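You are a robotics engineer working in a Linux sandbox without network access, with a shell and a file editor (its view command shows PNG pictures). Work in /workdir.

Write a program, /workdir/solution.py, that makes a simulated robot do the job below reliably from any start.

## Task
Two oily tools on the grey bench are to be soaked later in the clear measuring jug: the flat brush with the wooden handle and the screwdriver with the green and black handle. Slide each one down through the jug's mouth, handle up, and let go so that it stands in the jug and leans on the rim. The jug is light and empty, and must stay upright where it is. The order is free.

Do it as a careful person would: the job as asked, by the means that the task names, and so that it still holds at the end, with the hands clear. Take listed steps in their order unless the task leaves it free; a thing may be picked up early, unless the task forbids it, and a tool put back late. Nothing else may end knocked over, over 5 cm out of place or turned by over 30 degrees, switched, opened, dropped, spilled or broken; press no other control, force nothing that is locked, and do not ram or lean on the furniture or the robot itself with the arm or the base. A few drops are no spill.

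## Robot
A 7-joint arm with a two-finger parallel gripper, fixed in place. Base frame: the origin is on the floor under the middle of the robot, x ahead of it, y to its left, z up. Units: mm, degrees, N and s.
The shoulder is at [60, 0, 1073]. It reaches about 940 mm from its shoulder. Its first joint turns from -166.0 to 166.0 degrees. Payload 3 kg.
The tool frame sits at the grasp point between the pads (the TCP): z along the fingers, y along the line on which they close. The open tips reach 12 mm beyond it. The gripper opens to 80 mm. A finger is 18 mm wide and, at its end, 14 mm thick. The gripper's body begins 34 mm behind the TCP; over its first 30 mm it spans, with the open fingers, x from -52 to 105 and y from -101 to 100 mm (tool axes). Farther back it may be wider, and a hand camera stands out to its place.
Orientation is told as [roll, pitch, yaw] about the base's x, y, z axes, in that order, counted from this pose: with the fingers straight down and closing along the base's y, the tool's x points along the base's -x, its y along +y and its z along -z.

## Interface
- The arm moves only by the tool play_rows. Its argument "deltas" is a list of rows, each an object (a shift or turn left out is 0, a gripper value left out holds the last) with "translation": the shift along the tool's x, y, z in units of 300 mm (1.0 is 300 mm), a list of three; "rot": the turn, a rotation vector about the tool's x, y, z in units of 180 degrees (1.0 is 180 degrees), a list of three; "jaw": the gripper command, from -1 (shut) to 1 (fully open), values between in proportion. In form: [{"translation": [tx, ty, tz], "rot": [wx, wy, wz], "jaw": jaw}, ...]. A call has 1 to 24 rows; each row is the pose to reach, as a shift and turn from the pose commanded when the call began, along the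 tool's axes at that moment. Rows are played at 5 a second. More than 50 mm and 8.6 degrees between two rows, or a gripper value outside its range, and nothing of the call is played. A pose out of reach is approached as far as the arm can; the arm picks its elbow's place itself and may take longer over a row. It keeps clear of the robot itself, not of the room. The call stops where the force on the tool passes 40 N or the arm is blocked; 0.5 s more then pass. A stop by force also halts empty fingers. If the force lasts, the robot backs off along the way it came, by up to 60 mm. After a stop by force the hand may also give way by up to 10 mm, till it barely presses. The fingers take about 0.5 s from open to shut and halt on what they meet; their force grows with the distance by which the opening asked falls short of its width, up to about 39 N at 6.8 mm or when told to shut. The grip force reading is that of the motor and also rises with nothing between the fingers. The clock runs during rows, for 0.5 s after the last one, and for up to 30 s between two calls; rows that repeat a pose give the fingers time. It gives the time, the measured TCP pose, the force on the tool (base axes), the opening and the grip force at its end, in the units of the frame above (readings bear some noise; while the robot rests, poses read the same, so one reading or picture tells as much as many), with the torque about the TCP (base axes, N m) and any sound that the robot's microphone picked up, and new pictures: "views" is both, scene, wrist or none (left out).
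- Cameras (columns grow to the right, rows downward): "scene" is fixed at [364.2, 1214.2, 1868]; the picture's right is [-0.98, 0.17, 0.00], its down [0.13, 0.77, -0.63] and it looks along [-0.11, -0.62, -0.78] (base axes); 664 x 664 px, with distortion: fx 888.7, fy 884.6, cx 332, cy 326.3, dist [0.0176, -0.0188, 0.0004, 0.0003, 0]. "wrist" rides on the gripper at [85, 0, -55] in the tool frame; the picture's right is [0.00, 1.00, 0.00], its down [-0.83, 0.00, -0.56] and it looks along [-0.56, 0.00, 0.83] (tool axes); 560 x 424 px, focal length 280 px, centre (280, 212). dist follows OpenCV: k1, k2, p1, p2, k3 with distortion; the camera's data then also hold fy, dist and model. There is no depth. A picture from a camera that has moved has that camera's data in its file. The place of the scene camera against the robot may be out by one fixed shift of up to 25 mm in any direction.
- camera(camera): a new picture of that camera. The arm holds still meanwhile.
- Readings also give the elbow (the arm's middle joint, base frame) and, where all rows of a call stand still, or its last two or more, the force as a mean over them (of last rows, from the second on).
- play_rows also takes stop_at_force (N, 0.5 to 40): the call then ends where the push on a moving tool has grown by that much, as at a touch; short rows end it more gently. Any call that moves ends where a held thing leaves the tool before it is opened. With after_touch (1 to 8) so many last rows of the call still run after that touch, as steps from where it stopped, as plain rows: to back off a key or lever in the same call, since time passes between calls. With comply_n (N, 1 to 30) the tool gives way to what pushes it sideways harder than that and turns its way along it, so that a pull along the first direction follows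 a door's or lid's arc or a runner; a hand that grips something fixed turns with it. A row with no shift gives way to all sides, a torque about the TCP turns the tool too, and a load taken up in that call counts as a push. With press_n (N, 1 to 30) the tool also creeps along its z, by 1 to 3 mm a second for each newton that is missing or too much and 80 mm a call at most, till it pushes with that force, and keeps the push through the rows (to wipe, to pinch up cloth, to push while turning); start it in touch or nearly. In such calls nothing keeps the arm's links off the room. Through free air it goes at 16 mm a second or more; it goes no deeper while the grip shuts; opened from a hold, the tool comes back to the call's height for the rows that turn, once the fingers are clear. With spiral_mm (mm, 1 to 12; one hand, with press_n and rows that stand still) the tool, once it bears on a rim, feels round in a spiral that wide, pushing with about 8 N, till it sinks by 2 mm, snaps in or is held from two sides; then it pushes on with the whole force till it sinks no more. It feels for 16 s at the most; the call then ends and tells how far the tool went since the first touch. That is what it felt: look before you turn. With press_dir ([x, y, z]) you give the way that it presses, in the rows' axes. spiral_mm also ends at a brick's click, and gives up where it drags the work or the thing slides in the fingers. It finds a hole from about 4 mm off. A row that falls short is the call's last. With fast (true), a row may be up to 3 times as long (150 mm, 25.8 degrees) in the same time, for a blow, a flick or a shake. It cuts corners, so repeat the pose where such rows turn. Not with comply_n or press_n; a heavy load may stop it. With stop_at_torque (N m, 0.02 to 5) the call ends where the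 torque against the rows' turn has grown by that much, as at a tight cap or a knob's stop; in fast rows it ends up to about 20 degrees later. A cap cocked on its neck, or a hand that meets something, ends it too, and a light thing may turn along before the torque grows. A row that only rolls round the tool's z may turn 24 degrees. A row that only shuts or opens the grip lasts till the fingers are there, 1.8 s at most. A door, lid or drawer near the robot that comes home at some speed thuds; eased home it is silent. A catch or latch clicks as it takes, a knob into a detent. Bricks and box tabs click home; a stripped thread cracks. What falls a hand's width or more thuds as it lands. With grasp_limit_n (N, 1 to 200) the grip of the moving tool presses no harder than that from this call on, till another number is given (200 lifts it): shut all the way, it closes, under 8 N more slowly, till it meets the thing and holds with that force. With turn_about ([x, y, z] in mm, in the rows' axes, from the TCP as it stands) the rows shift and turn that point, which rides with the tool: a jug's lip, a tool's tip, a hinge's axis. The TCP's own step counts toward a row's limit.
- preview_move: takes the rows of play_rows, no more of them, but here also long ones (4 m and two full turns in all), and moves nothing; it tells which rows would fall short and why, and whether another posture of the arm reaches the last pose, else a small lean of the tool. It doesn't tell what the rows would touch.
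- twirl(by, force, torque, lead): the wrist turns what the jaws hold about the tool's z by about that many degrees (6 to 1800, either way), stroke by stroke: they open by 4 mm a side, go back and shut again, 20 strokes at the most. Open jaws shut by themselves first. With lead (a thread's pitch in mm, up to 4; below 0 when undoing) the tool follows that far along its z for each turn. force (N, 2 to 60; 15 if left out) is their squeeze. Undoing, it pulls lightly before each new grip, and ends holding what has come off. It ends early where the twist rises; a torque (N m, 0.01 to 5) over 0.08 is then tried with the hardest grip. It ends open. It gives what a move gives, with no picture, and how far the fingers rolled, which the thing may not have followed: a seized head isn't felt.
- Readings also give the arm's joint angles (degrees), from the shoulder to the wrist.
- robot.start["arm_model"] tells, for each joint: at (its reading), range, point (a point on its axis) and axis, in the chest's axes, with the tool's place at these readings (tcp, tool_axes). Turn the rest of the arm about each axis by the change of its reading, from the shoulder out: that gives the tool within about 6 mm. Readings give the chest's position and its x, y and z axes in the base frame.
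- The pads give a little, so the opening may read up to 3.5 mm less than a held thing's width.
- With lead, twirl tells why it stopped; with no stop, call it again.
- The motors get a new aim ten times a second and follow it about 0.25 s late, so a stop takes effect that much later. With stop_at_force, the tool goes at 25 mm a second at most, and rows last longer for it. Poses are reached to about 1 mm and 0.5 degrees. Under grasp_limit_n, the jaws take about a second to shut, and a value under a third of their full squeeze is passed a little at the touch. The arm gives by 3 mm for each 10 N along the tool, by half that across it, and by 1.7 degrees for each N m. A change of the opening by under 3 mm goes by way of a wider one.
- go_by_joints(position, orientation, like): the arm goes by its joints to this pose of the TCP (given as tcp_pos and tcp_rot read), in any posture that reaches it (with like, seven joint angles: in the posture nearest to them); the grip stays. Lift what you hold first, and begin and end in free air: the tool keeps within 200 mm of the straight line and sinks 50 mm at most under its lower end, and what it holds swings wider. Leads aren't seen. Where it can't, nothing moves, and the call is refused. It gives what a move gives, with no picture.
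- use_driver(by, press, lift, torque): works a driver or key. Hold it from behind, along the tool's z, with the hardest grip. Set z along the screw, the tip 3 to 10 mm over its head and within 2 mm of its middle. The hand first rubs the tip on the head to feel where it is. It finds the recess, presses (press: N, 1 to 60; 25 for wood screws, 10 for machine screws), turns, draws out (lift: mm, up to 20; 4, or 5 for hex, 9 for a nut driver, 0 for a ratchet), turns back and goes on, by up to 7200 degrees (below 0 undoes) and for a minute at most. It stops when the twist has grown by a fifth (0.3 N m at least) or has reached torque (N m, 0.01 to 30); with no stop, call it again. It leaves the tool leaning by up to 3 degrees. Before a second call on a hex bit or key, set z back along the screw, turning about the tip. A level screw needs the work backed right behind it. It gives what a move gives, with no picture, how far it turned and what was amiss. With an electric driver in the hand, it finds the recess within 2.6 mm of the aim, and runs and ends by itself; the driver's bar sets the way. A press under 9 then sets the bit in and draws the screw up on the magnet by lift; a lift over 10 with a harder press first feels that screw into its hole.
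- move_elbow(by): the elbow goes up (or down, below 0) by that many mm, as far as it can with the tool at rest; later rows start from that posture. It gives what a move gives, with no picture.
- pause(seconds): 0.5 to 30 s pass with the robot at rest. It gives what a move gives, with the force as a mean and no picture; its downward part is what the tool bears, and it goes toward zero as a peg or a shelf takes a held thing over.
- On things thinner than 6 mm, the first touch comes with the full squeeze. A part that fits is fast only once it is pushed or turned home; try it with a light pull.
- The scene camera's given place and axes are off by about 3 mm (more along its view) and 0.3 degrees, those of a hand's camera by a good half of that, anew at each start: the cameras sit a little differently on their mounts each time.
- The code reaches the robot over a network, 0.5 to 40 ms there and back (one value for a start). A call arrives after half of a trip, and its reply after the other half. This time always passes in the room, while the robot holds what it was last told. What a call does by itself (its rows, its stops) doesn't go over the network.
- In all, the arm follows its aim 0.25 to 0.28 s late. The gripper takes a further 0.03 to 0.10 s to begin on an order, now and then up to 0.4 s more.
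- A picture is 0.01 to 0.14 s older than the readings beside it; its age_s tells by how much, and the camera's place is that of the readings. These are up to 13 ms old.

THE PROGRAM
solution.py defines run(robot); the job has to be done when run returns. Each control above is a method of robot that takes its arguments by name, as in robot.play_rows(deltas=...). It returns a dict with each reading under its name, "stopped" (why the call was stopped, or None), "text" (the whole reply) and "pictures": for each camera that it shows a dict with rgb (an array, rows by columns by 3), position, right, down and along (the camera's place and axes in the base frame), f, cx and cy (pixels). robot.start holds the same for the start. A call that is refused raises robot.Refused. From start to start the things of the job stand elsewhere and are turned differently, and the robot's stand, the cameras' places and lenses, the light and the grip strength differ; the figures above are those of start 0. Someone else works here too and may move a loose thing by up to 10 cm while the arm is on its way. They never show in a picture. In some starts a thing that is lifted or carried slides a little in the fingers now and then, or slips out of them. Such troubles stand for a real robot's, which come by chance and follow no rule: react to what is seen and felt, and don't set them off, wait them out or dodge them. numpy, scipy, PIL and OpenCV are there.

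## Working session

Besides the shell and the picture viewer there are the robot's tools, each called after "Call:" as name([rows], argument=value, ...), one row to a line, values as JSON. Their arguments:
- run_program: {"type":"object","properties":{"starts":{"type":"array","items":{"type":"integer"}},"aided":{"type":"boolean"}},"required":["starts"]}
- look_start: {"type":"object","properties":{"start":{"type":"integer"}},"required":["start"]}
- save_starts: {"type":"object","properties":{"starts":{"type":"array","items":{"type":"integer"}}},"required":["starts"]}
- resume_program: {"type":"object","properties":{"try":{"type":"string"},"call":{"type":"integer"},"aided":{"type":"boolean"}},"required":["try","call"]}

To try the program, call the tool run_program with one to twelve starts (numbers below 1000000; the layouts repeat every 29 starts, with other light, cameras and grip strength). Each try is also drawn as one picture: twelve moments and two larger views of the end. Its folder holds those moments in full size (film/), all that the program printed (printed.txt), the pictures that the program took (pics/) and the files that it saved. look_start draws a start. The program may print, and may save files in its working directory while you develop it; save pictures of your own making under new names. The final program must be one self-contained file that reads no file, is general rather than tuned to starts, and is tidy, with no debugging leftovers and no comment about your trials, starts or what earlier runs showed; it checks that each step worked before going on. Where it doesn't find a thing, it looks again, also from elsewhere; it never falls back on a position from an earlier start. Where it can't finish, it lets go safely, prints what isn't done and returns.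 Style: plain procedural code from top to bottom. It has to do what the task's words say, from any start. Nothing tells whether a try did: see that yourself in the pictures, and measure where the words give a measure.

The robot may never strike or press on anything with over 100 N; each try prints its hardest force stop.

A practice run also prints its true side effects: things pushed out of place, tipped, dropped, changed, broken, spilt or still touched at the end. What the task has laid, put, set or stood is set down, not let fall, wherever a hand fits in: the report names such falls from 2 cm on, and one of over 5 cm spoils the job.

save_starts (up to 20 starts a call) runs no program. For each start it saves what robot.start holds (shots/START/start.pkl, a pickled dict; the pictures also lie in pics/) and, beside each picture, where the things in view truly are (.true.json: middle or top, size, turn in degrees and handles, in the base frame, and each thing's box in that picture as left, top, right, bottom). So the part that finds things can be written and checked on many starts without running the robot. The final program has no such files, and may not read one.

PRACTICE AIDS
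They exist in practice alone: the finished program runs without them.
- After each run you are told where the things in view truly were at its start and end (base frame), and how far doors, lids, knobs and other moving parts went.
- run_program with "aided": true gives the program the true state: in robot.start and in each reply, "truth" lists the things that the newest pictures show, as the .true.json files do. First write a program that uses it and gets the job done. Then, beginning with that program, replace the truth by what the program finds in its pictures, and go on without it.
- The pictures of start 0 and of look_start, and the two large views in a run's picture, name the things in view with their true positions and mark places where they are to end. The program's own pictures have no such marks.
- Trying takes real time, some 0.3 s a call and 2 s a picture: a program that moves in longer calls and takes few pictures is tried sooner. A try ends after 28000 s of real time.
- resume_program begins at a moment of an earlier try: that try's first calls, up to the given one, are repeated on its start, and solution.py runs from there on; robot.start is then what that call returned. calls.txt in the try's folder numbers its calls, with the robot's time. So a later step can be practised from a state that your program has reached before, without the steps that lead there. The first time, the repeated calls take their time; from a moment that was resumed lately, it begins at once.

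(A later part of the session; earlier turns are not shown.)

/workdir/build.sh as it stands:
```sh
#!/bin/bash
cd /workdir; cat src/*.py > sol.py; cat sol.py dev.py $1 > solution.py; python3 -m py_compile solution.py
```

View /workdir/runs/038_start345/film.png

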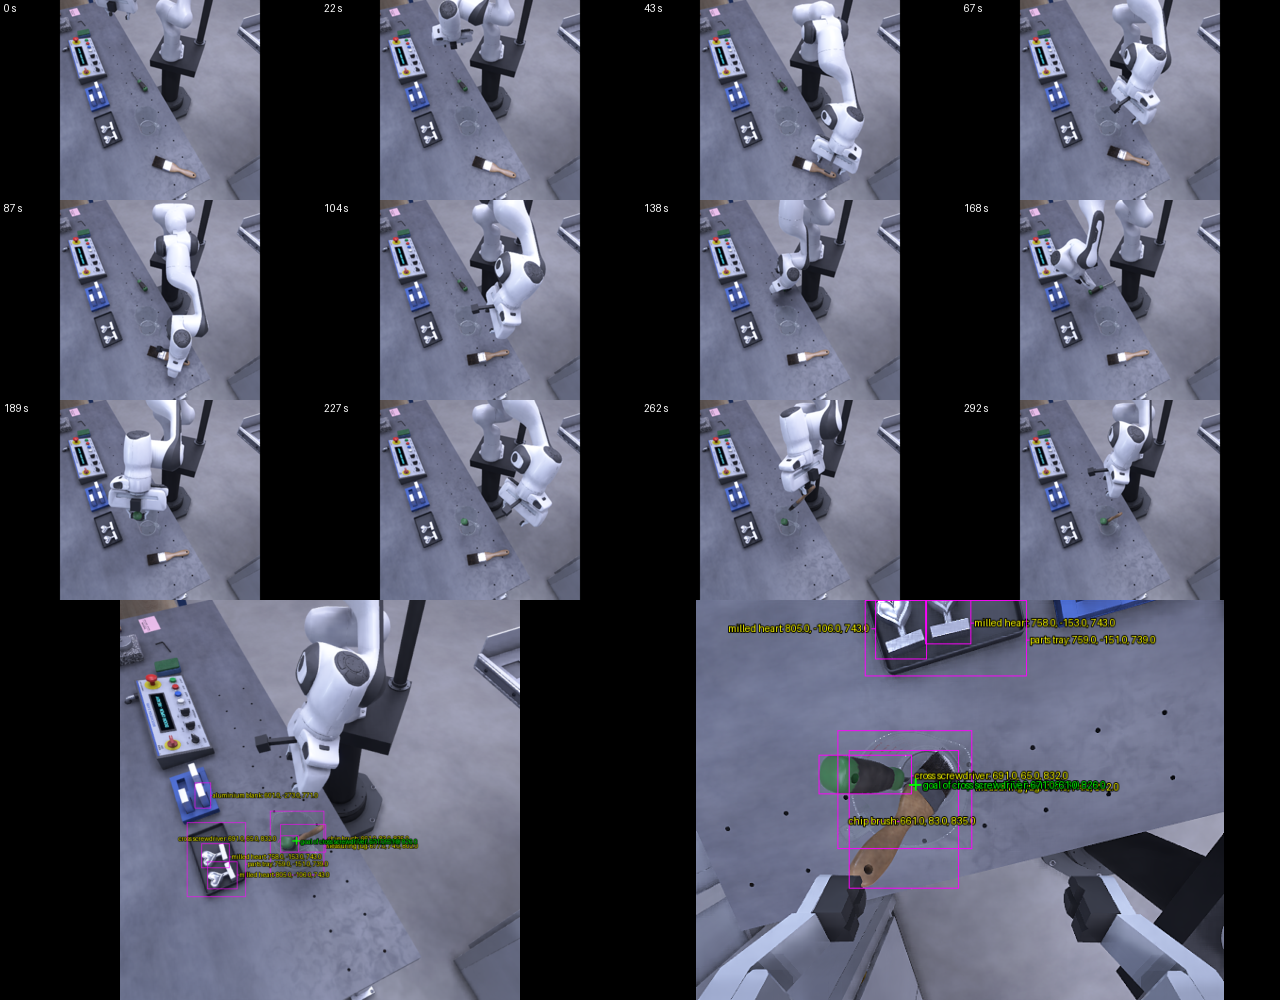

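```bash
cd /workdir && ./build.sh && cp sol.py solution.py && wc -l solution.py && ls src && awk 'length>120' solution.py | wc -l && sed -n 1,420p solution.py
```

```text
1389 solution.py
00_head.py
10_geom.py
20_arm.py
30_vision.py
35_map.py
40_move.py
50_plan.py
60_steps.py
0
"""Stand the screwdriver and the brush in the measuring jug, handle up.

Lengths are in mm, angles in degrees, poses are 4 x 4 matrices in the base frame.
A tool's own frame starts at the end of its handle, with x towards its tip and y along its width.
"""
import itertools

import cv2
import numpy as np
from scipy.optimize import minimize
from scipy.spatial import cKDTree
from scipy.spatial.transform import Rotation

X, Y, Z = np.eye(3)
FINGERS_DOWN = np.diag([-1.0, 1.0, -1.0, 1.0])
BENCH = 730.0
STAND_RADIUS = 270.0
SCENE_MIDDLE = (450.0, 150.0)          # the middle of the region that is searched in the scene picture

# The jug, from its axis and the bench. Its handle points along its heading, its spout the other way.
JUG_HEIGHT, JUG_FLOOR = 145.0, 4.0
RIM_RADIUS, SPOUT_RADIUS = 58.7, 71.0
DARK_RING_RADIUS, BRIGHT_RING_RADIUS = 40.2, 44.3
INSIDE_AT_FLOOR, INSIDE_AT_RIM = 46.0, 57.0

# Sections of a tool: distance from the handle's end, half width, half thickness, and whether the
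# stretch that begins there has the tool's tell-tale colour.
SCREWDRIVER = {
    "name": "screwdriver", "colour": "green", "length": 204.0, "balance": 72.0, "lying": 14.2, "droop": 3.5,
    "hold_at": 26.0, "tips_over_bench": 2.8, "flat": False, "rolls": 150.0,
    "sections": np.array([
        (0, 8, 7.5, 1), (1.5, 12, 11.3, 1), (5, 15, 14, 1), (10, 16.5, 15.3, 1), (18, 16.8, 15.5, 0),
        (35, 16.6, 15.4, 0), (55, 16.3, 15.1, 0), (68, 14.8, 13.9, 0), (80.5, 12.3, 11.9, 1), (97, 13, 12.6, 1),
        (102, 12.3, 11.9, 1), (105, 9, 8.7, 1), (106, 3, 3, 0), (204, 3, 3, 0)]),
}
BRUSH = {
    "name": "brush", "colour": "wood", "length": 220.0, "balance": 120.0, "lying": 8.5, "droop": 0.0,
    "hold_at": 30.0, "tips_over_bench": 1.6, "flat": True, "rolls": 0.0,
    "sections": np.array([
        (0, 3, 2, 1), (3, 8, 4.5, 1), (8, 11.8, 6, 1), (16, 14.5, 7, 1), (30, 15.8, 7.5, 1),
        (45, 14.6, 7.3, 1), (60, 12.3, 6.8, 1), (78, 10.6, 6.5, 1), (90, 12.6, 6.8, 1),
        (100, 17, 7, 1), (112, 21.5, 7.5, 1), (129, 24.5, 7.5, 0), (167, 25.5, 8.5, 0),
        (220, 25.5, 7, 0)]),
}
TOOLS = (SCREWDRIVER, BRUSH)

HIGH_HOVER, LOW_HOVER = 120.0, 40.0    # heights over a grip
SKIM = 3.0                             # the height at which a tool is shifted over a clear bench
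LONGEST_STROKE = 135.0                 # how far a tool is drawn with the finger tips before the next look
FINGER_PLAY = 18.0                     # how much wider than a tool the fingers open
EDGE_MARGIN = 40.0                     # how far inside the bench's edge a tool should lie when it is lifted
RIM_GAP = 5.5                          # how far from the rim a tool is let go
MOST_TRIES = 18                        # how often a tool is tried before it is given up
LAST_STRETCH = 12.0                    # the part of the way into the jug that is felt


class Trouble(Exception):
    """A step did not work out."""


# ---------------------------------------------------------------- geometry

def shift(offset):
    offset = np.asarray(offset, float)
    pose = np.tile(np.eye(4), offset.shape[:-1] + (1, 1))
    pose[..., :3, 3] = offset
    return pose


def turn(axis, angle):
    vector = np.asarray(axis, float) * np.asarray(angle, float)[..., None]
    pose = np.tile(np.eye(4), vector.shape[:-1] + (1, 1))
    pose[..., :3, :3] = Rotation.from_rotvec(vector, degrees=True).as_matrix()
    return pose


def place_of(pose):
    return pose[..., :3, 3]


def moved(pose, points):
    return np.asarray(points, float) @ np.swapaxes(pose[..., :3, :3], -1, -2) + pose[..., None, :3, 3]


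def turn_between(start, end):
    """The rotation vector, in the axes of the first pose, that leads to the second."""
    relative = np.swapaxes(start[..., :3, :3], -1, -2) @ end[..., :3, :3]
    return Rotation.from_matrix(relative).as_rotvec(degrees=True)


def between(start, end, share):
    return shift(share * (place_of(end) - place_of(start))) @ start @ turn(turn_between(start, end), share)


def direction(heading):
    heading = np.radians(heading)
    return np.stack([np.cos(heading), np.sin(heading), np.zeros_like(heading)], axis=-1)


def heading_of(vector):
    return np.degrees(np.arctan2(vector[..., 1], vector[..., 0]))


def length_of(vector):
    return np.linalg.norm(vector, axis=-1)


def combinations(*values):
    return np.array(list(itertools.product(*values)), float).T


def box_points(x, y, z, spacing=11.0):
    """Points on the surface of a box."""
    ticks = [np.linspace(low, high, int(np.ceil((high - low) / spacing)) + 1) for low, high in (x, y, z)]
    points = combinations(*ticks).T
    return points[((points == points.min(0)) | (points == points.max(0))).any(1)]


def finger_boxes(opening):
    half = opening / 2
    boxes = [((-9, 9), (half, half + 14), (-10, 12)), ((-11, 11), (half + 4, half + 26), (-36, -14))]
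    return boxes + [(x, (-y[1], -y[0]), z) for x, y, z in boxes]


def finger_points(opening):
    return np.vstack([box_points(*box, spacing=8) for box in finger_boxes(opening)])


def palm_points():
    """The gripper's body, what is mounted on it, and the last link, in the tool frame."""
    ring = direction(np.arange(0, 360, 20.0))
    return np.vstack([
        box_points((-24, 24), (-101, 101), (-60, -35), 13), box_points((-31, 31), (-104, 104), (-105, -62), 22),
        box_points((-52, -30), (-18, 18), (-86, -48)),
        moved(shift([96, 0, -70]) @ turn(Y, -34), box_points((-14, 14), (-15, 15), (-13, 13))),
        moved(shift([25, 0, -98]) @ turn(Y, -22), box_points((0, 66), (-6, 6), (-5, 5))),
        moved(turn(Z, -135), box_points((40, 88), (-28, 28), (-155, -108), 20)),
        *[ring * 48 - Z * back for back in (110, 140, 170, 200, 230)]])


def section_rings(sections, count=12, roundness=0.85):
    around = direction(np.arange(count) * 360.0 / count)
    rounded = np.sign(around) * np.abs(around) ** roundness
    return np.stack([np.repeat(sections[:, :1], count, 1), sections[:, 1:2] * rounded[:, 0],
                     sections[:, 2:3] * rounded[:, 1]], axis=-1)


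def section_at(tool, along):
    sections = tool["sections"]
    return np.stack([np.interp(along, sections[:, 0], sections[:, k]) for k in range(3)], axis=-1)


def tool_points(tool, spacing=10.0, count=8):
    along = np.linspace(0, tool["length"], int(tool["length"] / spacing) + 1)
    return section_rings(section_at(tool, along), count, 0.2 if tool["flat"] else 1).reshape(-1, 3)


def distance_to_tool(tool, pose, points):
    x, y, z = np.moveaxis(moved(np.linalg.inv(pose), points), -1, 0)
    _, half_width, half_thickness = np.moveaxis(section_at(tool, x), -1, 0)
    beside = np.hypot(np.maximum(np.abs(y) - half_width + half_thickness, 0), z) - half_thickness
    beyond = np.maximum(-x, x - tool["length"])
    return np.where(beyond > 0, np.hypot(beyond, np.maximum(beside, 0)), beside)


def lying_pose(tool, x, y, heading):
    """The pose of a tool that lies on the bench with its point of balance at x, y."""
    spot = np.stack(np.broadcast_arrays(x, y, BENCH + tool["lying"]), axis=-1)
    return shift(spot) @ turn(Z, heading) @ turn(Y, tool["droop"]) @ shift(-tool["balance"] * X)


def leaning_pose(tool, jug, heading, tip_at, tip_aside, spin, gap):
    """The pose of a tool that stands in the jug and leans towards a heading, a gap short of the rim."""
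    outwards, depth = direction(heading), JUG_HEIGHT - JUG_FLOOR
    lean = np.zeros_like(heading)
    for _ in range(3):
        _, half_width, half_thickness = section_at(tool, tool["length"] - depth / np.cos(lean)).T
        girth = half_thickness + (half_width - half_thickness) * np.abs(np.sin(np.radians(spin)))
        at_rim = np.sqrt((INSIDE_AT_RIM - gap) ** 2 - tip_aside ** 2) - girth / np.cos(lean)
        lean = np.arctan2(at_rim - tip_at, depth)
    tip = place_of(jug) + tip_at[:, None] * outwards + tip_aside[:, None] * direction(heading + 90)
    pose = shift(tip) @ turn(Z, heading + 180) @ turn(Y, 90 - np.degrees(lean)) @ turn(X, spin)
    lowest = moved(pose, section_rings(tool["sections"][-1:] * [0, 1, 1, 0])[0])[..., 2].min(1)
    return shift((BENCH + JUG_FLOOR - lowest)[:, None] * Z) @ pose @ shift(-tool["length"] * X)


def balance_point(tool, pose):
    return moved(pose, [tool["balance"] * X])[..., 0, :]


def tip_of(tool, pose):
    return moved(pose, [tool["length"] * X])[..., 0, :]


def gap_between(tool, first, second):
    """How far apart the ends of a tool are in two poses."""
    ends = [0 * X, tool["length"] * X]
    return length_of(moved(first, ends) - moved(second, ends)).max(-1)


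def rim_radius(angle):
    """The rim's distance from the jug's axis at an angle from the jug's heading."""
    from_spout = np.abs(np.asarray(angle) % 360 - 180)
    return np.interp(from_spout, (0, 5, 10, 15, 22, 30, 40), (SPOUT_RADIUS, 70.1, 68.0, 65.3, 62.0, 59.7, RIM_RADIUS))


def jug_outline():
    """The jug's rim and the top of its handle."""
    around = np.arange(0, 360, 3.0)
    rim = rim_radius(around)[:, None] * direction(around) + JUG_HEIGHT * Z
    return np.vstack([rim, combinations(np.arange(62, 103, 5), (-11, -4, 4, 11), [JUG_HEIGHT - 6]).T])


def room_in_jug(jug, points):
    """How far points are from the jug's wall on their way in; below 0 they would be in it or outside."""
    offset = points - place_of(jug)
    inside = np.interp(offset[..., 2], (JUG_FLOOR, JUG_HEIGHT), (INSIDE_AT_FLOOR, INSIDE_AT_RIM))
    gap, above = inside - length_of(offset[..., :2]), offset[..., 2] - JUG_HEIGHT
    return np.where(above > 0, np.hypot(np.maximum(gap, 0), above), gap)


PALM, JUG_OUTLINE = palm_points(), jug_outline()


# ---------------------------------------------------------------- the arm's model

def read_arm(start):
    model, chest = start["arm_model"], np.array(start["chest position"])
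    axes = np.array(model["axis"]) / length_of(np.array(model["axis"]))[:, None]
    tool = shift(chest + model["tcp"])
    tool[:3, :3] = Rotation.from_matrix(np.array(model["tool_axes"]).T).as_matrix()
    low, high = np.array(model["range"]).T
    return {"at": np.array(model["at"]), "low": low, "high": high, "points": chest + model["point"],
            "axes": axes, "cross": np.array([np.cross(np.eye(3), axis) for axis in axes]), "tool": tool}


def forward(arm, joints):
    """The TCP's poses and the joints' points and axes for rows of joint angles."""
    angles = np.radians(np.atleast_2d(joints) - arm["at"])[..., None, None]
    turns = np.eye(3) + np.sin(angles) * arm["cross"] + (1 - np.cos(angles)) * (arm["cross"] @ arm["cross"])
    rotation, offset = np.tile(np.eye(3), (len(angles), 1, 1)), np.zeros((len(angles), 3))
    points, axes = [], []
    for j in range(7):
        points.append(rotation @ arm["points"][j] + offset)
        axes.append(rotation @ arm["axes"][j])
        rotation = rotation @ turns[:, j]
        offset = points[j] - rotation @ arm["points"][j]
    pose = shift(offset)
    pose[:, :3, :3] = rotation
    return pose @ arm["tool"], np.stack(points, 1), np.stack(axes, 1)


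def inverse(arm, goals, joints, steps=12, relax=0):
    """Joint angles for the goals, from the given ones on, and which goals they reach.

    In the first `relax` steps the posture also seeks an upright elbow and the joints' mid ranges.
    """
    joints = np.array(np.broadcast_to(joints, (len(goals), 7)), float)
    middle, half = (arm["high"] + arm["low"]) / 2, (arm["high"] - arm["low"]) / 2
    for step in range(steps + 1):
        poses, points, axes = forward(arm, joints)
        twist = np.radians(poses[:, :3, :3] @ turn_between(poses, goals)[..., None])[..., 0]
        error = np.hstack([(place_of(goals) - place_of(poses)) / 300, twist])
        if step == steps:
            return joints, length_of(error) < 0.004
        columns = np.concatenate([np.cross(axes, place_of(poses)[:, None] - points) / 300, axes], axis=2)
        jacobian = np.swapaxes(columns, 1, 2)
        wish = np.zeros_like(joints)
        if step < relax:
            wish = -0.5 * ((joints - middle) / half) ** 7
            wish[:, 2] -= 0.002 * joints[:, 2]
        damping = (0.0005 + 0.05 * length_of(error) ** 2)[:, None, None] * np.eye(6)
        rest = error[..., None] - jacobian @ wish[..., None]
        change = np.degrees((columns @ np.linalg.solve(jacobian @ columns + damping, rest))[..., 0] + wish)
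        change /= np.maximum(1, np.abs(change).max(1) / 30)[:, None]
        joints = np.clip(joints + change, arm["low"] + 1, arm["high"] - 1)


def ease_of(arm, joints):
    """Degrees to spare before a joint's limit, a stretched arm or a drooping elbow."""
    joints = np.atleast_2d(joints)
    spare = np.minimum(joints - arm["low"], arm["high"] - joints).min(1)
    _, points, _ = forward(arm, joints)
    reach = points[:, 5] - points[:, 0]
    sideways = np.cross(Z, reach) / length_of(np.cross(Z, reach))[:, None]
    elbow = points[:, 3] - points[:, 0]
    upwards = np.cross(reach / length_of(reach)[:, None], sideways)
    swivel = np.degrees(np.arctan2(np.abs((elbow * sideways).sum(1)), (elbow * upwards).sum(1)))
    return np.minimum.reduce([spare, 1.5 * (joints[:, 3] - 28), 75 - swivel])


def postures_for(arm, goals):
    """An elbow-up posture for each goal and its ease, which is -1 where there is none."""
    wrist = place_of(goals) - 200 * goals[:, :3, 2] - arm["points"][0]
    joints = np.tile([0.0, 25, 0, 100, 0, 55, 0], (len(goals), 1))
    joints[:, 0] = heading_of(wrist)
    apart = np.swapaxes(forward(arm, joints)[0][:, :3, :3], 1, 2) @ goals[:, :3, :3]
    roll = np.degrees(np.arctan2(apart[:, 1, 0] - apart[:, 0, 1], apart[:, 0, 0] + apart[:, 1, 1]))
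    middle = (arm["low"][6] + arm["high"][6]) / 2
    joints[:, 6] = np.clip((roll - middle + 180) % 360 - 180 + middle, arm["low"][6] + 9, arm["high"][6] - 9)
    joints, reached = inverse(arm, goals, joints, steps=26, relax=18)
    return joints, np.where(reached, ease_of(arm, joints), -1)


def follow(arm, joints, starts, ends, parts=3):
    """The postures after straight moves, and the least ease on the way."""
    ease = np.full(len(ends), np.inf)
    for part in range(1, parts + 1):
        joints, reached = inverse(arm, between(starts, ends, part / parts), joints, steps=6)
        ease = np.minimum(ease, np.where(reached, ease_of(arm, joints), -1))
    return joints, ease


# ---------------------------------------------------------------- pictures

def project(view, points):
    """Pixel columns and rows of points; those behind the camera land far outside."""
    offset = np.asarray(points, float) - view["position"]
    depth = offset @ view["along"]
    x, y = (np.where(depth > 5, offset @ view[axis] / np.maximum(depth, 5), 2.5).clip(-2.5, 2.5)
            for axis in ("right", "down"))
    if "dist" in view:
        k1, k2, p1, p2, k3 = view["dist"]
        r2 = np.minimum(x * x + y * y, 1.0)
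        gain = 1 + r2 * (k1 + r2 * (k2 + r2 * k3))
        x, y = (x * gain + 2 * p1 * x * y + p2 * (r2 + 2 * x * x),
                y * gain + 2 * p2 * x * y + p1 * (r2 + 2 * y * y))
    return np.stack([view["cx"] + view["f"] * x, view["cy"] + view.get("fy", view["f"]) * y], axis=-1) - 0.5


def values_at(image, pixels):
    return cv2.remap(image, pixels.astype(np.float32), None, cv2.INTER_LINEAR)


def sample(view, layer, points):
    return values_at(view[layer], project(view, points))


def level_grid(middle, reach, cell, height):
    ticks = np.arange(-round(reach / cell), round(reach / cell) + 1) * cell
    return np.stack(np.broadcast_arrays(middle[0] + ticks[None], middle[1] + ticks[:, None], height), axis=-1)


def paint_hull(image, pixels, value):
    hull = cv2.convexHull(np.round(pixels * 16).astype(np.int32))
    cv2.fillConvexPoly(image, hull, value, cv2.LINE_8, 4)


def prepare(picture, hand=None, opening=None):
    """A picture with its layers: brightness, the two tell-tale colours, and where no finger is in the way."""
    view = dict(picture)
    rgb = picture["rgb"].astype(np.float32)
    view["grey"] = np.log(rgb.mean(2) + 20)
    smooth = cv2.GaussianBlur(rgb, (0, 0), 0.6) + 10
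    smooth /= np.median((smooth / smooth[..., 1:2]).reshape(-1, 3), axis=0)
    red, green, blue = np.moveaxis(smooth, 2, 0)
    view["green"] = np.clip((np.log(green / np.maximum(red, blue)) - 0.07) / 0.16, 0, 1)
    warmth = np.minimum(1.3 * np.log(red / green), np.log(green / blue))
    view["wood"] = (np.clip((warmth - 0.05) / 0.08, 0, 1) * np.clip((red - blue - 14) / 8, 0, 1)
                    * (red < 1.5 * green) * (green < 1.8 * blue)).astype(np.float32)
    view["open"] = np.ones(rgb.shape[:2], np.float32)
    if hand is not None:
        for x, y, z in finger_boxes(opening):
            corners = combinations(*[(low - 4, high + 4) for low, high in (x, y, z)]).T
            paint_hull(view["open"], project(view, moved(hand, corners)), 0)
    return view


def mount_error(view, hand, opening):
    """How far the hand camera sits from its given place, in the tool frame, told by the outline of the dark pads."""
    corners = np.array([(9, 0, 9.2), (9, 9, 9.2), (9, 9, -5.7), (-9, 8.7, -5.6), (-9, 0, -5.6)])
    normals = np.array([(0, 0, 1), (0, 1, 0), (0, 1, 0), (0, 0, -1)])
    outline = np.linspace(corners[:-1], corners[1:], 12)[2:-2] + opening / 2 * Y
    error = np.zeros(3)
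    for step, count in ((1.2, 8), (0.3, 6)):
        trials = error + step * combinations(*[range(-count, count + 1)] * 3).T
        outside, inside = (sample(view, "grey", moved(hand @ shift(-trials), np.vstack(
            [(outline + way * step * normals).reshape(-1, 3) * (1, side, 1) for side in (1, -1)]))) for way in (1, -1))
        error = trials[np.maximum(outside - inside, -0.2).mean(1).argmax()]
    return error


# ---------------------------------------------------------------- finding the tools

def draw_tool(view, tool, pose, corner, shape, zoom):
    """Where a tool in this pose shows its colour, in an enlarged window of a picture."""
    sections = tool["sections"]
    rings = moved(pose, section_rings(sections).reshape(-1, 3)).reshape(len(sections), -1, 3)
    pixels = (project(view, rings) - corner + 0.5) * zoom - 0.5
    distance = length_of((rings[1:] + rings[:-1]).mean(1) / 2 - view["position"])
    image = np.zeros((shape[0] * zoom, shape[1] * zoom), np.uint8)
    for k in np.argsort(-distance):
        paint_hull(image, pixels[k:k + 2].reshape(-1, 2), 255 * int(sections[k, 3]))
    return cv2.resize(image, shape[::-1], interpolation=cv2.INTER_AREA).astype(np.float32) / 255


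def windows_on(views, tool, pose, margin):
    """The parts of the pictures around a tool's handle."""
    sections = tool["sections"]
    handle = sections[:np.flatnonzero(sections[:, 3])[-1] + 2] + [0, margin, margin, 0]
    handle[[0, -1], 0] += [-margin, margin]
    outline = moved(pose, section_rings(handle).reshape(-1, 3))
    windows = []
    for view in views:
        near = np.zeros_like(view["open"])
        paint_hull(near, project(view, outline), 1)
        left, top, width, height = cv2.boundingRect(near.astype(np.uint8))
        if width * height > 30:
            part = np.s_[top:top + height, left:left + width]
            seen = view[tool["colour"]][part]
            weight = near[part] * np.maximum(view["open"][part], seen > 0.5)
            zoom = int(np.clip(260 / np.sqrt(width * height), 1, 4))
            windows.append((view, np.array([left, top]), seen, weight, zoom))
    return windows


def match_of(windows, tool, pose):
    """How well a tool in this pose covers the pixels of its colour, from 0 to 1."""
    shares = []
    for view, corner, seen, weight, zoom in windows:
```

```bash
cd /workdir && sed -n 420,900p solution.py
```

```text
    for view, corner, seen, weight, zoom in windows:
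        drawn = draw_tool(view, tool, pose, corner, seen.shape, zoom)
        shares.append((np.minimum(drawn, seen) * weight).sum() / ((np.maximum(drawn, seen) * weight).sum() + 5))
    return float(np.mean(shares)) if shares else 0.0


def fit_tool(views, tool, pose_of, values, steps):
    """Vary the values that give a tool's pose till it matches the pictures; gives them and the match."""
    values, steps = np.array(values, float), np.array(steps, float)
    for scale, margin in ((1.0, 26), (0.35, 12)):
        windows = windows_on(views, tool, pose_of(*values), margin)
        simplex = np.vstack([values, values + np.diag(steps * scale)])
        result = minimize(lambda trial: -match_of(windows, tool, pose_of(*trial)), values, method="Nelder-Mead",
                          options={"initial_simplex": simplex, "xatol": 0.15, "fatol": 0.002,
                                   "maxfev": 45 * len(values)})
        values = result.x
    return values, -result.fun


def fit_lying(views, tool, pose):
    """The pose of a tool that lies nearly so, and the match."""
    middle = balance_point(tool, pose)

    def pose_of(x, y, swing):
        return shift(middle + [x, y, 0]) @ turn(Z, swing) @ shift(-middle) @ pose

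    values, match = fit_tool(views, tool, pose_of, (0, 0, 0), (7, 7, 7))
    return pose_of(*values), match


def find_held(view, tool, hand, held):
    """The pose of a tool between the pads, in the hand's frame, searched widely around the expected one."""
    def pose_of(slid, sunk, swung, aside=0.0, askew=0.0):
        return shift([slid, aside, sunk]) @ turn(Y, swung) @ turn(Z, askew) @ held

    seen = np.minimum(3 * view[tool["colour"]], 1)    # in the hand's shade a faint colour counts in full
    view = {**view, tool["colour"]: seen}
    windows = [(view, np.zeros(2), seen, np.maximum(view["open"], seen > 0.5), 1)]
    trials = combinations((-16, -8, 0, 8, 16), (-6, 0, 6), range(-60, 61, 6)).T
    start = max(trials, key=lambda trial: match_of(windows, tool, hand @ pose_of(*trial)) - abs(trial[2]) / 300)
    values, match = fit_tool([view], tool, lambda *trial: hand @ pose_of(*trial), (*start, 0, 0), (4, 4, 4, 2, 2))
    return pose_of(*values[:3]), match


def fit_freely(views, tool, pose):
    """The pose of a tool that is near this one in space, and the match."""
    def pose_of(x, y, z, nod, sway, spin=0.0):
        return shift([x, y, z]) @ pose @ turn(Y, nod) @ turn(Z, sway) @ turn(X, spin)

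    steps = (6, 6, 4, 5, 5, 15)[:5 + tool["flat"]]
    values, match = fit_tool(views, tool, pose_of, np.zeros(len(steps)), steps)
    return pose_of(*values), match


def find_standing(views, tool, jug):
    """The best match for a tool that leans in the jug."""
    heading, tip_at = combinations(range(0, 360, 10), (-38, -19, 0))
    poses = leaning_pose(tool, jug, heading, tip_at, 0 * tip_at, 0 * tip_at, 0.0)
    matches = [match_of(windows_on(views[:2], tool, pose, 12), tool, pose) for pose in poses]
    return fit_freely(views, tool, poses[np.argmax(matches)])


def find_lying(views, tool, middle, reach):
    """The best match for a tool that lies on the bench within reach of a point."""
    cell = 4.0
    grid = level_grid(middle, reach + 130, cell, BENCH + tool["lying"])
    seen = sum(sample(view, tool["colour"], grid) for view in views)
    seen /= np.maximum(1, sum(sample(view, "open", grid) for view in views))
    stencil = level_grid((0, 0), 140, cell, 0.0)
    sections = tool["sections"]
    scores = []
    for heading in range(0, 360, 10):
        along, across = stencil @ direction(heading) + tool["balance"], np.abs(stencil @ direction(heading + 90))
        painted = sections[np.clip(np.searchsorted(sections[:, 0], along) - 1, 0, None), 3] > 0
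        inside = (painted & (along > 0) & (across < section_at(tool, along)[..., 1])).astype(np.float32)
        around = cv2.dilate(inside, np.ones((11, 11))) - cv2.dilate(inside, np.ones((3, 3)))
        scores.append(cv2.filter2D(seen, -1, (inside - 0.6 * around) / inside.sum(), borderType=cv2.BORDER_CONSTANT))
    scores = np.array(scores) * (length_of(grid[..., :2] - np.array(middle[:2])) < reach)
    fits = [(None, 0.0)]
    for _ in range(3):
        k, row, column = np.unravel_index(scores.argmax(), scores.shape)
        if scores[k, row, column] < max(0.2, fits[-1][1] - 0.3):
            break
        pose = lying_pose(tool, *grid[row, column, :2], 10.0 * k)
        handle_end = sections[np.flatnonzero(sections[:, 3])[-1] + 1, 0]
        other_way = lying_pose(tool, *moved(pose, [(handle_end - tool["balance"]) * X])[0, :2], 10.0 * k + 180)
        fits += [fit_lying(views, tool, start) for start in (pose, other_way)]
        fits.sort(key=lambda fit: fit[1])
        scores[:, length_of(grid - grid[row, column]) < 90] = 0
    return fits[-1]


# ---------------------------------------------------------------- finding the jug

def line_layers(view, middle, reach, cell, height):
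    """Thin lines on a level plane: how much brighter they are across (mean, cosine and sine part)."""
    grid = level_grid(middle, reach, cell, height)
    pixel = length_of(np.append(middle[:2], height) - view["position"]) / view["f"]
    blur = max(0.8 * pixel, 0.9) / cell
    image = cv2.GaussianBlur(sample(view, "grey", grid), (0, 0), blur)
    valid = cv2.erode((sample(view, "open", grid) > 0.99).astype(np.float32), np.ones((9, 9)))
    xx, yy, xy = (-cv2.Sobel(image, -1, *order) * blur ** 2 / 4 for order in ((2, 0), (0, 2), (1, 1)))
    slope = np.hypot(cv2.Sobel(image, -1, 1, 0), cv2.Sobel(image, -1, 0, 1)) * blur / 8
    gain = valid / (np.sqrt(xx ** 2 + yy ** 2 + 2 * xy ** 2) + 0.5 * slope + 0.006)
    return np.stack([(xx + yy) / 2, (xx - yy) / 2, xy]) * gain


def circle_score(layers, radius, cell):
    """For each cell as the centre: how well a circle lies on bright lines."""
    around = np.arange(0, 360, 1.0)
    half = int(radius / cell) + 2
    columns, rows = np.round(radius / cell * direction(around)[:, :2] + half).astype(int).T
    score = 0
    for layer, weight in zip(layers, (np.ones_like(around), *direction(2 * around).T[:2])):
        kernel = np.zeros((2 * half + 1, 2 * half + 1), np.float32)
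        np.add.at(kernel, (rows, columns), weight / len(around))
        score = score + cv2.filter2D(layer.astype(np.float32), -1, kernel, borderType=cv2.BORDER_CONSTANT)
    return score


def ring_brightness(view, rings):
    """How much each closed ring of points stands out as a thin bright line, from -1 to 1."""
    pixels = project(view, rings)
    tangents = np.roll(pixels, -1, -2) - np.roll(pixels, 1, -2)
    across = 1.3 * tangents[..., ::-1] * (1, -1) / (length_of(tangents)[..., None] + 1e-9)
    image = cv2.GaussianBlur(view["grey"], (0, 0), 0.6)
    left, middle, right = (values_at(image, pixels + side * across) for side in (-1, 0, 1))
    ridge = middle - (left + right) / 2
    return (values_at(view["open"], pixels) * ridge / (np.abs(ridge) + np.abs(left - right) / 4 + 0.01)).mean(-1)


def jug_clarity(views, poses, spout=False):
    """How clearly the jug's bright rim and the rings of its foot show in each of these poses."""
    around = np.arange(0, 360, 3.0)
    rings = ((rim_radius(around)[:, None] if spout else RIM_RADIUS) * direction(around) + (JUG_HEIGHT + 0.5) * Z,
             DARK_RING_RADIUS * direction(around) + Z, BRIGHT_RING_RADIUS * direction(around) + Z)
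    rim, dark, bright = (np.mean([ring_brightness(view, moved(poses, ring)) for view in views], axis=0)
                         for ring in rings)
    return np.sqrt(np.maximum(rim, 0) * np.maximum(0.65 * -dark + 0.35 * bright, 0.01))


def find_jug(views, middle, reach, height_doubt=0):
    """The best match for the jug within reach of a point: its pose and how clearly it shows."""
    cell = 1.6
    foot, rim = (sum(line_layers(view, middle, reach + 70, cell, BENCH + height) for view in views) / len(views)
                 for height in (1, JUG_HEIGHT + 0.5))
    on_foot = circle_score(-foot, DARK_RING_RADIUS, cell)
    on_foot += cv2.dilate(on_foot, np.ones((5, 5)))
    grid = level_grid(middle, reach + 70, cell, BENCH)
    score = np.maximum(on_foot, 0.03) * circle_score(rim, RIM_RADIUS, cell)
    score *= length_of(grid[..., :2] - np.array(middle[:2])) < reach
    x, y, z = combinations(range(-3, 4), range(-3, 4), range(-height_doubt, height_doubt + 1, 6))
    fits = []
    for _ in range(12 if height_doubt else 3):
        peak = grid[np.unravel_index(score.argmax(), score.shape)]
        score[length_of(grid - peak) < 8] = 0
        sight = peak + 100 * Z - views[0]["position"]
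        trials = shift(peak + np.column_stack([x, y, 0 * z]) + z[:, None] * sight / sight[2])
        clarity = jug_clarity(views, trials)
        fits.append((clarity.max(), trials[clarity.argmax()]))
    x, y, heading = combinations((-0.7, 0, 0.7), (-0.7, 0, 0.7), range(0, 360, 5))
    trials = shift(np.column_stack([x, y, 0 * x])) @ max(fits, key=lambda fit: fit[0])[1] @ turn(Z, heading)
    clarity = jug_clarity(views, trials, spout=True)
    return trials[clarity.argmax()], float(clarity.max())


# ---------------------------------------------------------------- the lie of the bench

def surface_points(views):
    """Points in space at which the first picture's fine detail shows in the other pictures too."""
    first = views[0]
    rows, columns = np.indices(first["grey"].shape)
    rays = (first["along"] + ((columns + 0.5 - first["cx"]) / first["f"])[..., None] * first["right"]
            + ((rows + 0.5 - first["cy"]) / first["f"])[..., None] * first["down"])
    corners = rays[[130, 130, 290, 290], [170, 390, 390, 170]]
    details = [np.dstack([cv2.GaussianBlur(view["grey"], (0, 0), 0.8) - cv2.GaussianBlur(view["grey"], (0, 0), 2.5),
                          view["open"]]) for view in views]
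    own = details[0][..., 0]
    heights = BENCH + np.arange(-24.0, 180, 3)
    misfits = []
    for height in heights:
        square = first["position"] + corners * (height - first["position"][2]) / corners[:, 2:]
        apart, strength, count = 0, 0, 0
        for view, detail in zip(views[1:], details[1:]):
            warp = cv2.getPerspectiveTransform(*(project(v, square).astype(np.float32) for v in (view, first)))
            other, valid = cv2.split(cv2.warpPerspective(detail, warp, own.shape[::-1]))
            apart, strength = apart + valid * (own - other) ** 2, strength + valid * (own ** 2 + other ** 2)
            count = count + valid
        misfit = (cv2.blur(apart, (7, 7)) + 2e-5) / (cv2.blur(strength, (7, 7)) + 2e-5)
        misfits.append(np.where(count > 1.9, misfit, 1))
    misfits = np.array(misfits)
    best, least = misfits.argmin(0), misfits.min(0)
    rival = np.where(np.abs(np.arange(len(heights))[:, None, None] - best) > 5, misfits, 1).min(0)
    sure = ((least < 0.3) & (rival > 1.6 * least + 0.15) & (best > 1) & (best < len(heights) - 2)
            & (first["open"] > 0) & (rays[..., 2] < -0.45 * length_of(rays)))
    return first["position"] + rays[sure] * (heights[best[sure]] - first["position"][2])[:, None] / rays[sure][:, 2:]


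def highest_per_cell(points, cell=5.0):
    points = points[np.argsort(-points[:, 2])]
    return points[np.unique(np.round(points[:, :2] / cell) @ [1, 4096], return_index=True)[1]]


def without_specks(points):
    points = highest_per_cell(points)
    return points[cKDTree(points).query(points, k=[8])[0][:, 0] < 12]


def add_to_map(job, views, middle):
    """Note what stands on the bench, and where the bench is, as far as two pictures agree on it."""
    clouds = [surface_points(views[k:] + views[:k]) for k in range(len(views))]
    agreed = []
    for k, cloud in enumerate(clouds):
        others = cKDTree(np.vstack(clouds[:k] + clouds[k + 1:]))
        agreed.append(cloud[others.query(cloud, k=[12], distance_upper_bound=5)[0][:, 0] < 5])
    points = without_specks(np.vstack(agreed))
    points = points[(length_of(points[:, :2] - middle[:2]) < 420) & (length_of(points[:, :2]) > STAND_RADIUS)]
    older = job["clutter"][length_of(job["clutter"][:, :2] - middle[:2]) > 150]
    job["clutter"] = np.vstack([older, points[points[:, 2] > BENCH + 13]])
    job["bench"] = np.vstack([job["bench"], points[np.abs(points[:, 2] - BENCH) < 7]])


def unmap_known_things(job):
    """Take the tools and the jug out of the map, since they are known by their poses."""
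    points = job["clutter"]
    keep = np.ones(len(points), bool)
    for tool in TOOLS:
        if tool["name"] in job["lying"]:
            pose = job["lying"][tool["name"]]
            keep &= distance_to_tool(tool, pose, points * [1, 1, 0] + balance_point(tool, pose) * Z) > 16
        if tool["name"] in job["standing"]:
            keep &= distance_to_tool(tool, job["standing"][tool["name"]], points) > 20
    if job["jug"] is not None:
        keep &= length_of(points[:, :2] - place_of(job["jug"])[:2]) > RIM_RADIUS + 12
        keep &= cKDTree(moved(job["jug"], JUG_OUTLINE)[:, :2]).query(points[:, :2])[0] > 12
    job["clutter"] = points[keep]


def obstacles(job, but=None, jug_in_use=False):
    """Everything known to stand around, but for one tool, as a search tree of points down to the bench.

    With jug_in_use, the space over the jug in which a handle may come to stand counts too.
    """
    tops = [without_specks(job["clutter"]), job["arm"]["points"][0] + 110 * direction(np.arange(0, 360, 6.0))]
    if job["jug"] is not None:
        tops.append(moved(job["jug"], JUG_OUTLINE))
    if jug_in_use:
        tops.append(place_of(job["jug"]) + 200 * Z + 75 * direction(np.arange(0, 360, 6.0)))
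    for tool in TOOLS:
        for poses in (job["lying"], job["standing"]):
            if tool is not but and tool["name"] in poses:
                tops.append(moved(poses[tool["name"]], tool_points(tool, 4, 24)))
    columns = (highest_per_cell(np.vstack(tops))[:, None] - np.arange(0, 350, 6.0)[:, None] * Z).reshape(-1, 3)
    return cKDTree(columns[columns[:, 2] > BENCH])


def room_for(tree, poses, points, most=30.0):
    """For each pose, the least distance from the points that ride on it to an obstacle."""
    return np.minimum(tree.query(moved(poses, points), distance_upper_bound=most)[0].min(-1), most)


def hand_room(tree, hands, opening, most=30.0):
    """For each pose of the hand, the room to spare around its fingers and its body."""
    above_bench = moved(hands, PALM)[..., 2].min(-1) - BENCH
    palm = np.minimum(room_for(tree, hands, PALM, most + 7), above_bench) - 7
    return np.minimum(palm, room_for(tree, hands, finger_points(opening), most + 3) - 3)


def arm_room(tree, arm, joints, most=30.0):
    """For each posture, the room to spare around the forearm and the wrist."""
    hands, points, axes = forward(arm, joints)
    elbow, wrist, bulge = points[:, 3], points[:, 5], 45 * axes[:, 5]
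    middles = [wrist + share * (elbow - wrist) for share in np.linspace(0.2, 1, 9)]
    middles += [wrist + share * (elbow - wrist) + side * bulge for share in (0, 0.15, 0.3) for side in (-1, 1)]
    middles = np.stack(middles + [moved(hands, [-205 * Z])[:, 0]], axis=1)
    distance = np.minimum(tree.query(middles, distance_upper_bound=most + 75)[0], middles[..., 2] - BENCH)
    return np.minimum(distance.min(1) - 75, most)


def inside_bench(job, points):
    """How far points lie inside the part of the bench that has been seen."""
    ways = direction(np.arange(0, 360, 10.0))
    return (np.percentile(job["bench"] @ ways.T, 99.5, axis=0) - points @ ways.T).min(-1)


def footing(job, tool, poses, roll):
    """How far inside the bench's edge a tool in these poses would still lie after rolling so far to either side."""
    spots = combinations((-45, 45), (-roll, roll), [0]).T + tool["balance"] * X
    return inside_bench(job, moved(poses, spots)).min(-1)


# ---------------------------------------------------------------- moving

def note(job, reply):
    """Keep the readings of a reply, and notice if the held tool has gone."""
    roll, pitch, yaw = reply["tcp_rot"]
    job["hand"] = shift(reply["tcp_pos"]) @ turn(Z, yaw) @ turn(Y, pitch) @ turn(X, roll) @ FINGERS_DOWN
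    job["joints"], job["opening"] = np.array(reply["joint angles"]), reply["width"]
    tool = job["holding"]
    if tool and (job["opening"] < 3 or "left" in (reply["stopped"] or "")):
        job["holding"], job["last seen"][tool["name"]] = None, balance_point(tool, job["hand"] @ job["held"])
        raise Trouble(f"the {tool['name']} slipped out of the fingers")
    return reply


def set_jaws(job, opening):
    note(job, job["robot"].play_rows(deltas=[{"jaw": float(np.clip(opening / 40 - 1, -1, 1))}] * 3))


def rows_to(job, goal, stride):
    offset, twist = place_of(np.linalg.inv(job["hand"]) @ goal), turn_between(job["hand"], goal)
    count = int(np.clip(np.ceil(max(length_of(offset) / stride, length_of(twist) / 5)), 1, 22))
    return [{"translation": (offset * share / 300).tolist(), "rot": (twist * share / 180).tolist()}
            for share in np.minimum(np.arange(1, count + 3) / count, 1)]


def slide(job, goal, stride=25.0, touch=None):
    """Move in a straight line, with touch until the push has grown by that much; tells whether it arrived."""
    guard = {"stop_at_force": touch} if touch else {}
    for tolerance in (2.5, 5.0):
        if note(job, job["robot"].play_rows(deltas=rows_to(job, goal, stride), **guard))["stopped"]:
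            break
        if length_of(place_of(goal) - place_of(job["hand"])) < tolerance:
            return True
    return False


def slide_to(job, goal, stride=25.0, touch=None):
    if not slide(job, goal, stride, touch):
        raise Trouble("the hand did not get to where it should")


def descend(job, goal, touch):
    """Come down to a pose close over the bench, the last millimetres slowly."""
    if slide(job, shift(5 * Z) @ goal, 5, touch):
        slide(job, goal, 1.2, touch)


def rise(job, height, stride=25.0):
    slide(job, shift(height * Z) @ job["hand"], stride)


def hop(job, joints, splits=2):
    goal = forward(job["arm"], joints)[0][0]
    angles = Rotation.from_matrix((goal @ FINGERS_DOWN)[:3, :3]).as_euler("xyz", degrees=True)
    try:
        reply = job["robot"].go_by_joints(position=place_of(goal).tolist(), orientation=angles.tolist(),
                                          like=joints.tolist())
    except job["robot"].Refused:
        if not splits:
            raise Trouble("the arm found no way to its goal") from None
        hop(job, (job["joints"] + joints) / 2, splits - 1)
        hop(job, joints, splits - 1)
        return
    if note(job, reply)["stopped"]:
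        raise Trouble("the arm was stopped on its way")


def room_on_way(job, tree, postures):
    """For each posture, the room above a safe height, around the hand and its load, and around the arm."""
    hands = forward(job["arm"], postures)[0]
    points = np.vstack([PALM, finger_points(job["opening"])])
    if job["holding"]:
        points = np.vstack([points, moved(job["held"], tool_points(job["holding"]))])
    return np.column_stack([moved(hands, points)[..., 2].min(1) - BENCH - 50, room_for(tree, hands, points, 60),
                            arm_room(tree, job["arm"], postures, 60) + 20])


def travel(job, joints):
    """Go to a posture by way of the joints, first up and last down as far as the things on the way ask for.

    Where no way has ample room, the highest one is taken if it is nowhere much tighter than at its ends.
    """
    arm, tree = job["arm"], obstacles(job)
    goal = forward(arm, joints)[0][0]
    heights = np.arange(0, 300, 40.0)
    starts, ends = (postures[np.cumprod(reached | (heights == 0)) > 0] for postures, reached in (
        inverse(arm, shift(heights[:, None] * Z) @ pose, posture)
        for pose, posture in ((job["hand"], job["joints"]), (goal, joints))))
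    for up, down in sorted(np.ndindex(len(starts), len(ends)), key=lambda pair: sum(pair) + max(pair)):
        span = np.abs(ends[down] - starts[up]).max()
        room = room_on_way(job, tree, np.linspace(starts[up], ends[down], int(span / 5) + 3))
        if room.min() > 40:
            break
    if (room < np.minimum(room[[0, -1]].min(0) - (10, 3, 10), 15)).any():
        raise Trouble("there is no clear way for the arm")
    if up:
        slide(job, forward(arm, starts[up])[0][0])
    for posture in np.linspace(starts[up], ends[down], int(span / 100) + 2)[1:]:
        hop(job, posture)
    if down:
        slide_to(job, goal)


# ---------------------------------------------------------------- looking

def wrist_view(job):
    picture = job["robot"].camera(camera="wrist")["pictures"]["wrist"]
    position = picture["position"] + job["hand"][:3, :3] @ job["mount error"]
    return prepare({**picture, "position": position}, job["hand"], job["opening"])


def scene_view(job):
    return prepare(job["robot"].camera(camera="scene")["pictures"]["scene"])


def without_load(job, view):
    """The view with the held tool blanked out."""
    rings = section_rings(job["holding"]["sections"] + [0, 4, 4, 0])
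    for k in range(len(rings) - 1):
        paint_hull(view["open"], project(view, moved(job["hand"] @ job["held"], rings[k:k + 2].reshape(-1, 3))), 0)
    return view


def survey(job, spot):
    """Pictures of a spot on the bench from above; those taken with an empty hand also go into the map."""
    arm, target, tool = job["arm"], np.append(spot[:2], BENCH), job["holding"]
    outwards = direction(heading_of(target - arm["points"][0]))
    sideways = np.cross(Z, outwards)
    steps = [55 * sideways - 35 * outwards, -85 * outwards, -55 * sideways - 35 * outwards]
    lean, spin, aside = combinations((-12, 0, 12, 24, 36, 48), range(0, 360, 30), (-125, 125) if tool else (0,))
    eyes = shift(target) @ turn(-sideways, lean) @ turn(Z, spin) @ shift(410 * Z + aside[:, None] * X) @ turn(X, 170)
    hands = eyes @ np.linalg.inv(job["eye"])
    joints, ease = postures_for(arm, hands)
    for step in steps:
        ease = np.minimum(ease, follow(arm, joints, hands, shift(step) @ hands, 1)[1])
    cost = 2 * np.abs(lean) + 0.3 * length_of(joints - job["joints"]) - 2 * np.minimum(ease, 25)
    cost[(ease < 4) | (hand_room(obstacles(job), hands, 80, 60) < 50)] = np.inf
    if np.isinf(cost.min()):
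        raise Trouble("the hand camera cannot be brought over that spot")
    if tool:
        cost -= np.minimum(inside_bench(job, balance_point(tool, hands @ job["held"])), 120) / 2
    elif job["opening"] < 75:
        set_jaws(job, 80)
    best = cost.argmin()
    travel(job, joints[best])
    first, views = job["hand"], []
    for step in [0 * Z] + ([steps[1] * 0.6] if tool else steps):
        slide(job, shift(step) @ first)
        views.append(without_load(job, wrist_view(job)) if tool else wrist_view(job))
    if not tool:
        add_to_map(job, views, target)
        unmap_known_things(job)
    return views


# ---------------------------------------------------------------- planning

def width_at(tool, along):
    """The widest part of a tool between pads that are centred at this distance from the handle's end."""
    return 2 * np.max([section_at(tool, along + step)[..., 1] for step in (-10, 0, 10)], axis=0)


def grip_poses(tool, along, side, tilt, roll):
    """Poses of the hand in a lying tool's frame, with the open finger tips just above the bench.

    With side 0 the camera is towards the tool's tip. Tilt leans the hand over the handle's end.
    """
    turned = turn(X, roll) @ turn(Y, -tilt) @ turn(Z, side) @ turn(X, 180)
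    reach = (width_at(tool, along) + FINGER_PLAY) / 2 + 14
    depth = np.abs(turned[:, 2, 0]) * 9 + np.abs(turned[:, 2, 1]) * reach - turned[:, 2, 2] * 12
    pose = lying_pose(tool, 0, 0, 0)
    on_axis = moved(pose, along[:, None] * X)
    height = np.maximum(0, BENCH + depth + tool["tips_over_bench"] - on_axis[:, 2])[:, None]
    return np.linalg.inv(pose) @ shift(on_axis + height * (Z - np.tan(np.radians(roll))[:, None] * Y)) @ turned


def touch_poses(tool, along, skew, tilt):
    """Poses of the shut hand in a lying tool's frame, with the edge of the finger tips on the tool's top."""
    top = along[:, None] * X + section_at(tool, along)[:, 2:] * Z
    return shift(top) @ turn(Z, skew) @ turn(Y, -tilt) @ turn(X, 180) @ shift([9, 0, -10.5])


def placements(job, tool):
    """Ways of sliding a tool into the jug: its last pose, the offset from which it comes, and the merit."""
    jug = job["jug"]
    others = [moved(job["standing"][other["name"]], tool_points(other, 6, 8))
              for other in TOOLS if other["name"] in job["standing"]]
    heading, spin, tip_at, aside, inwards = combinations(
        range(0, 360, 15), (0, 25, 155, 180, 205, 335) if tool["flat"] else range(0, 360, 36),
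        range(-36, 13 if tool["flat"] else -8, 6), (-14, -7, 0, 7, 14) if others else (0,), (0, 15, 30))
```

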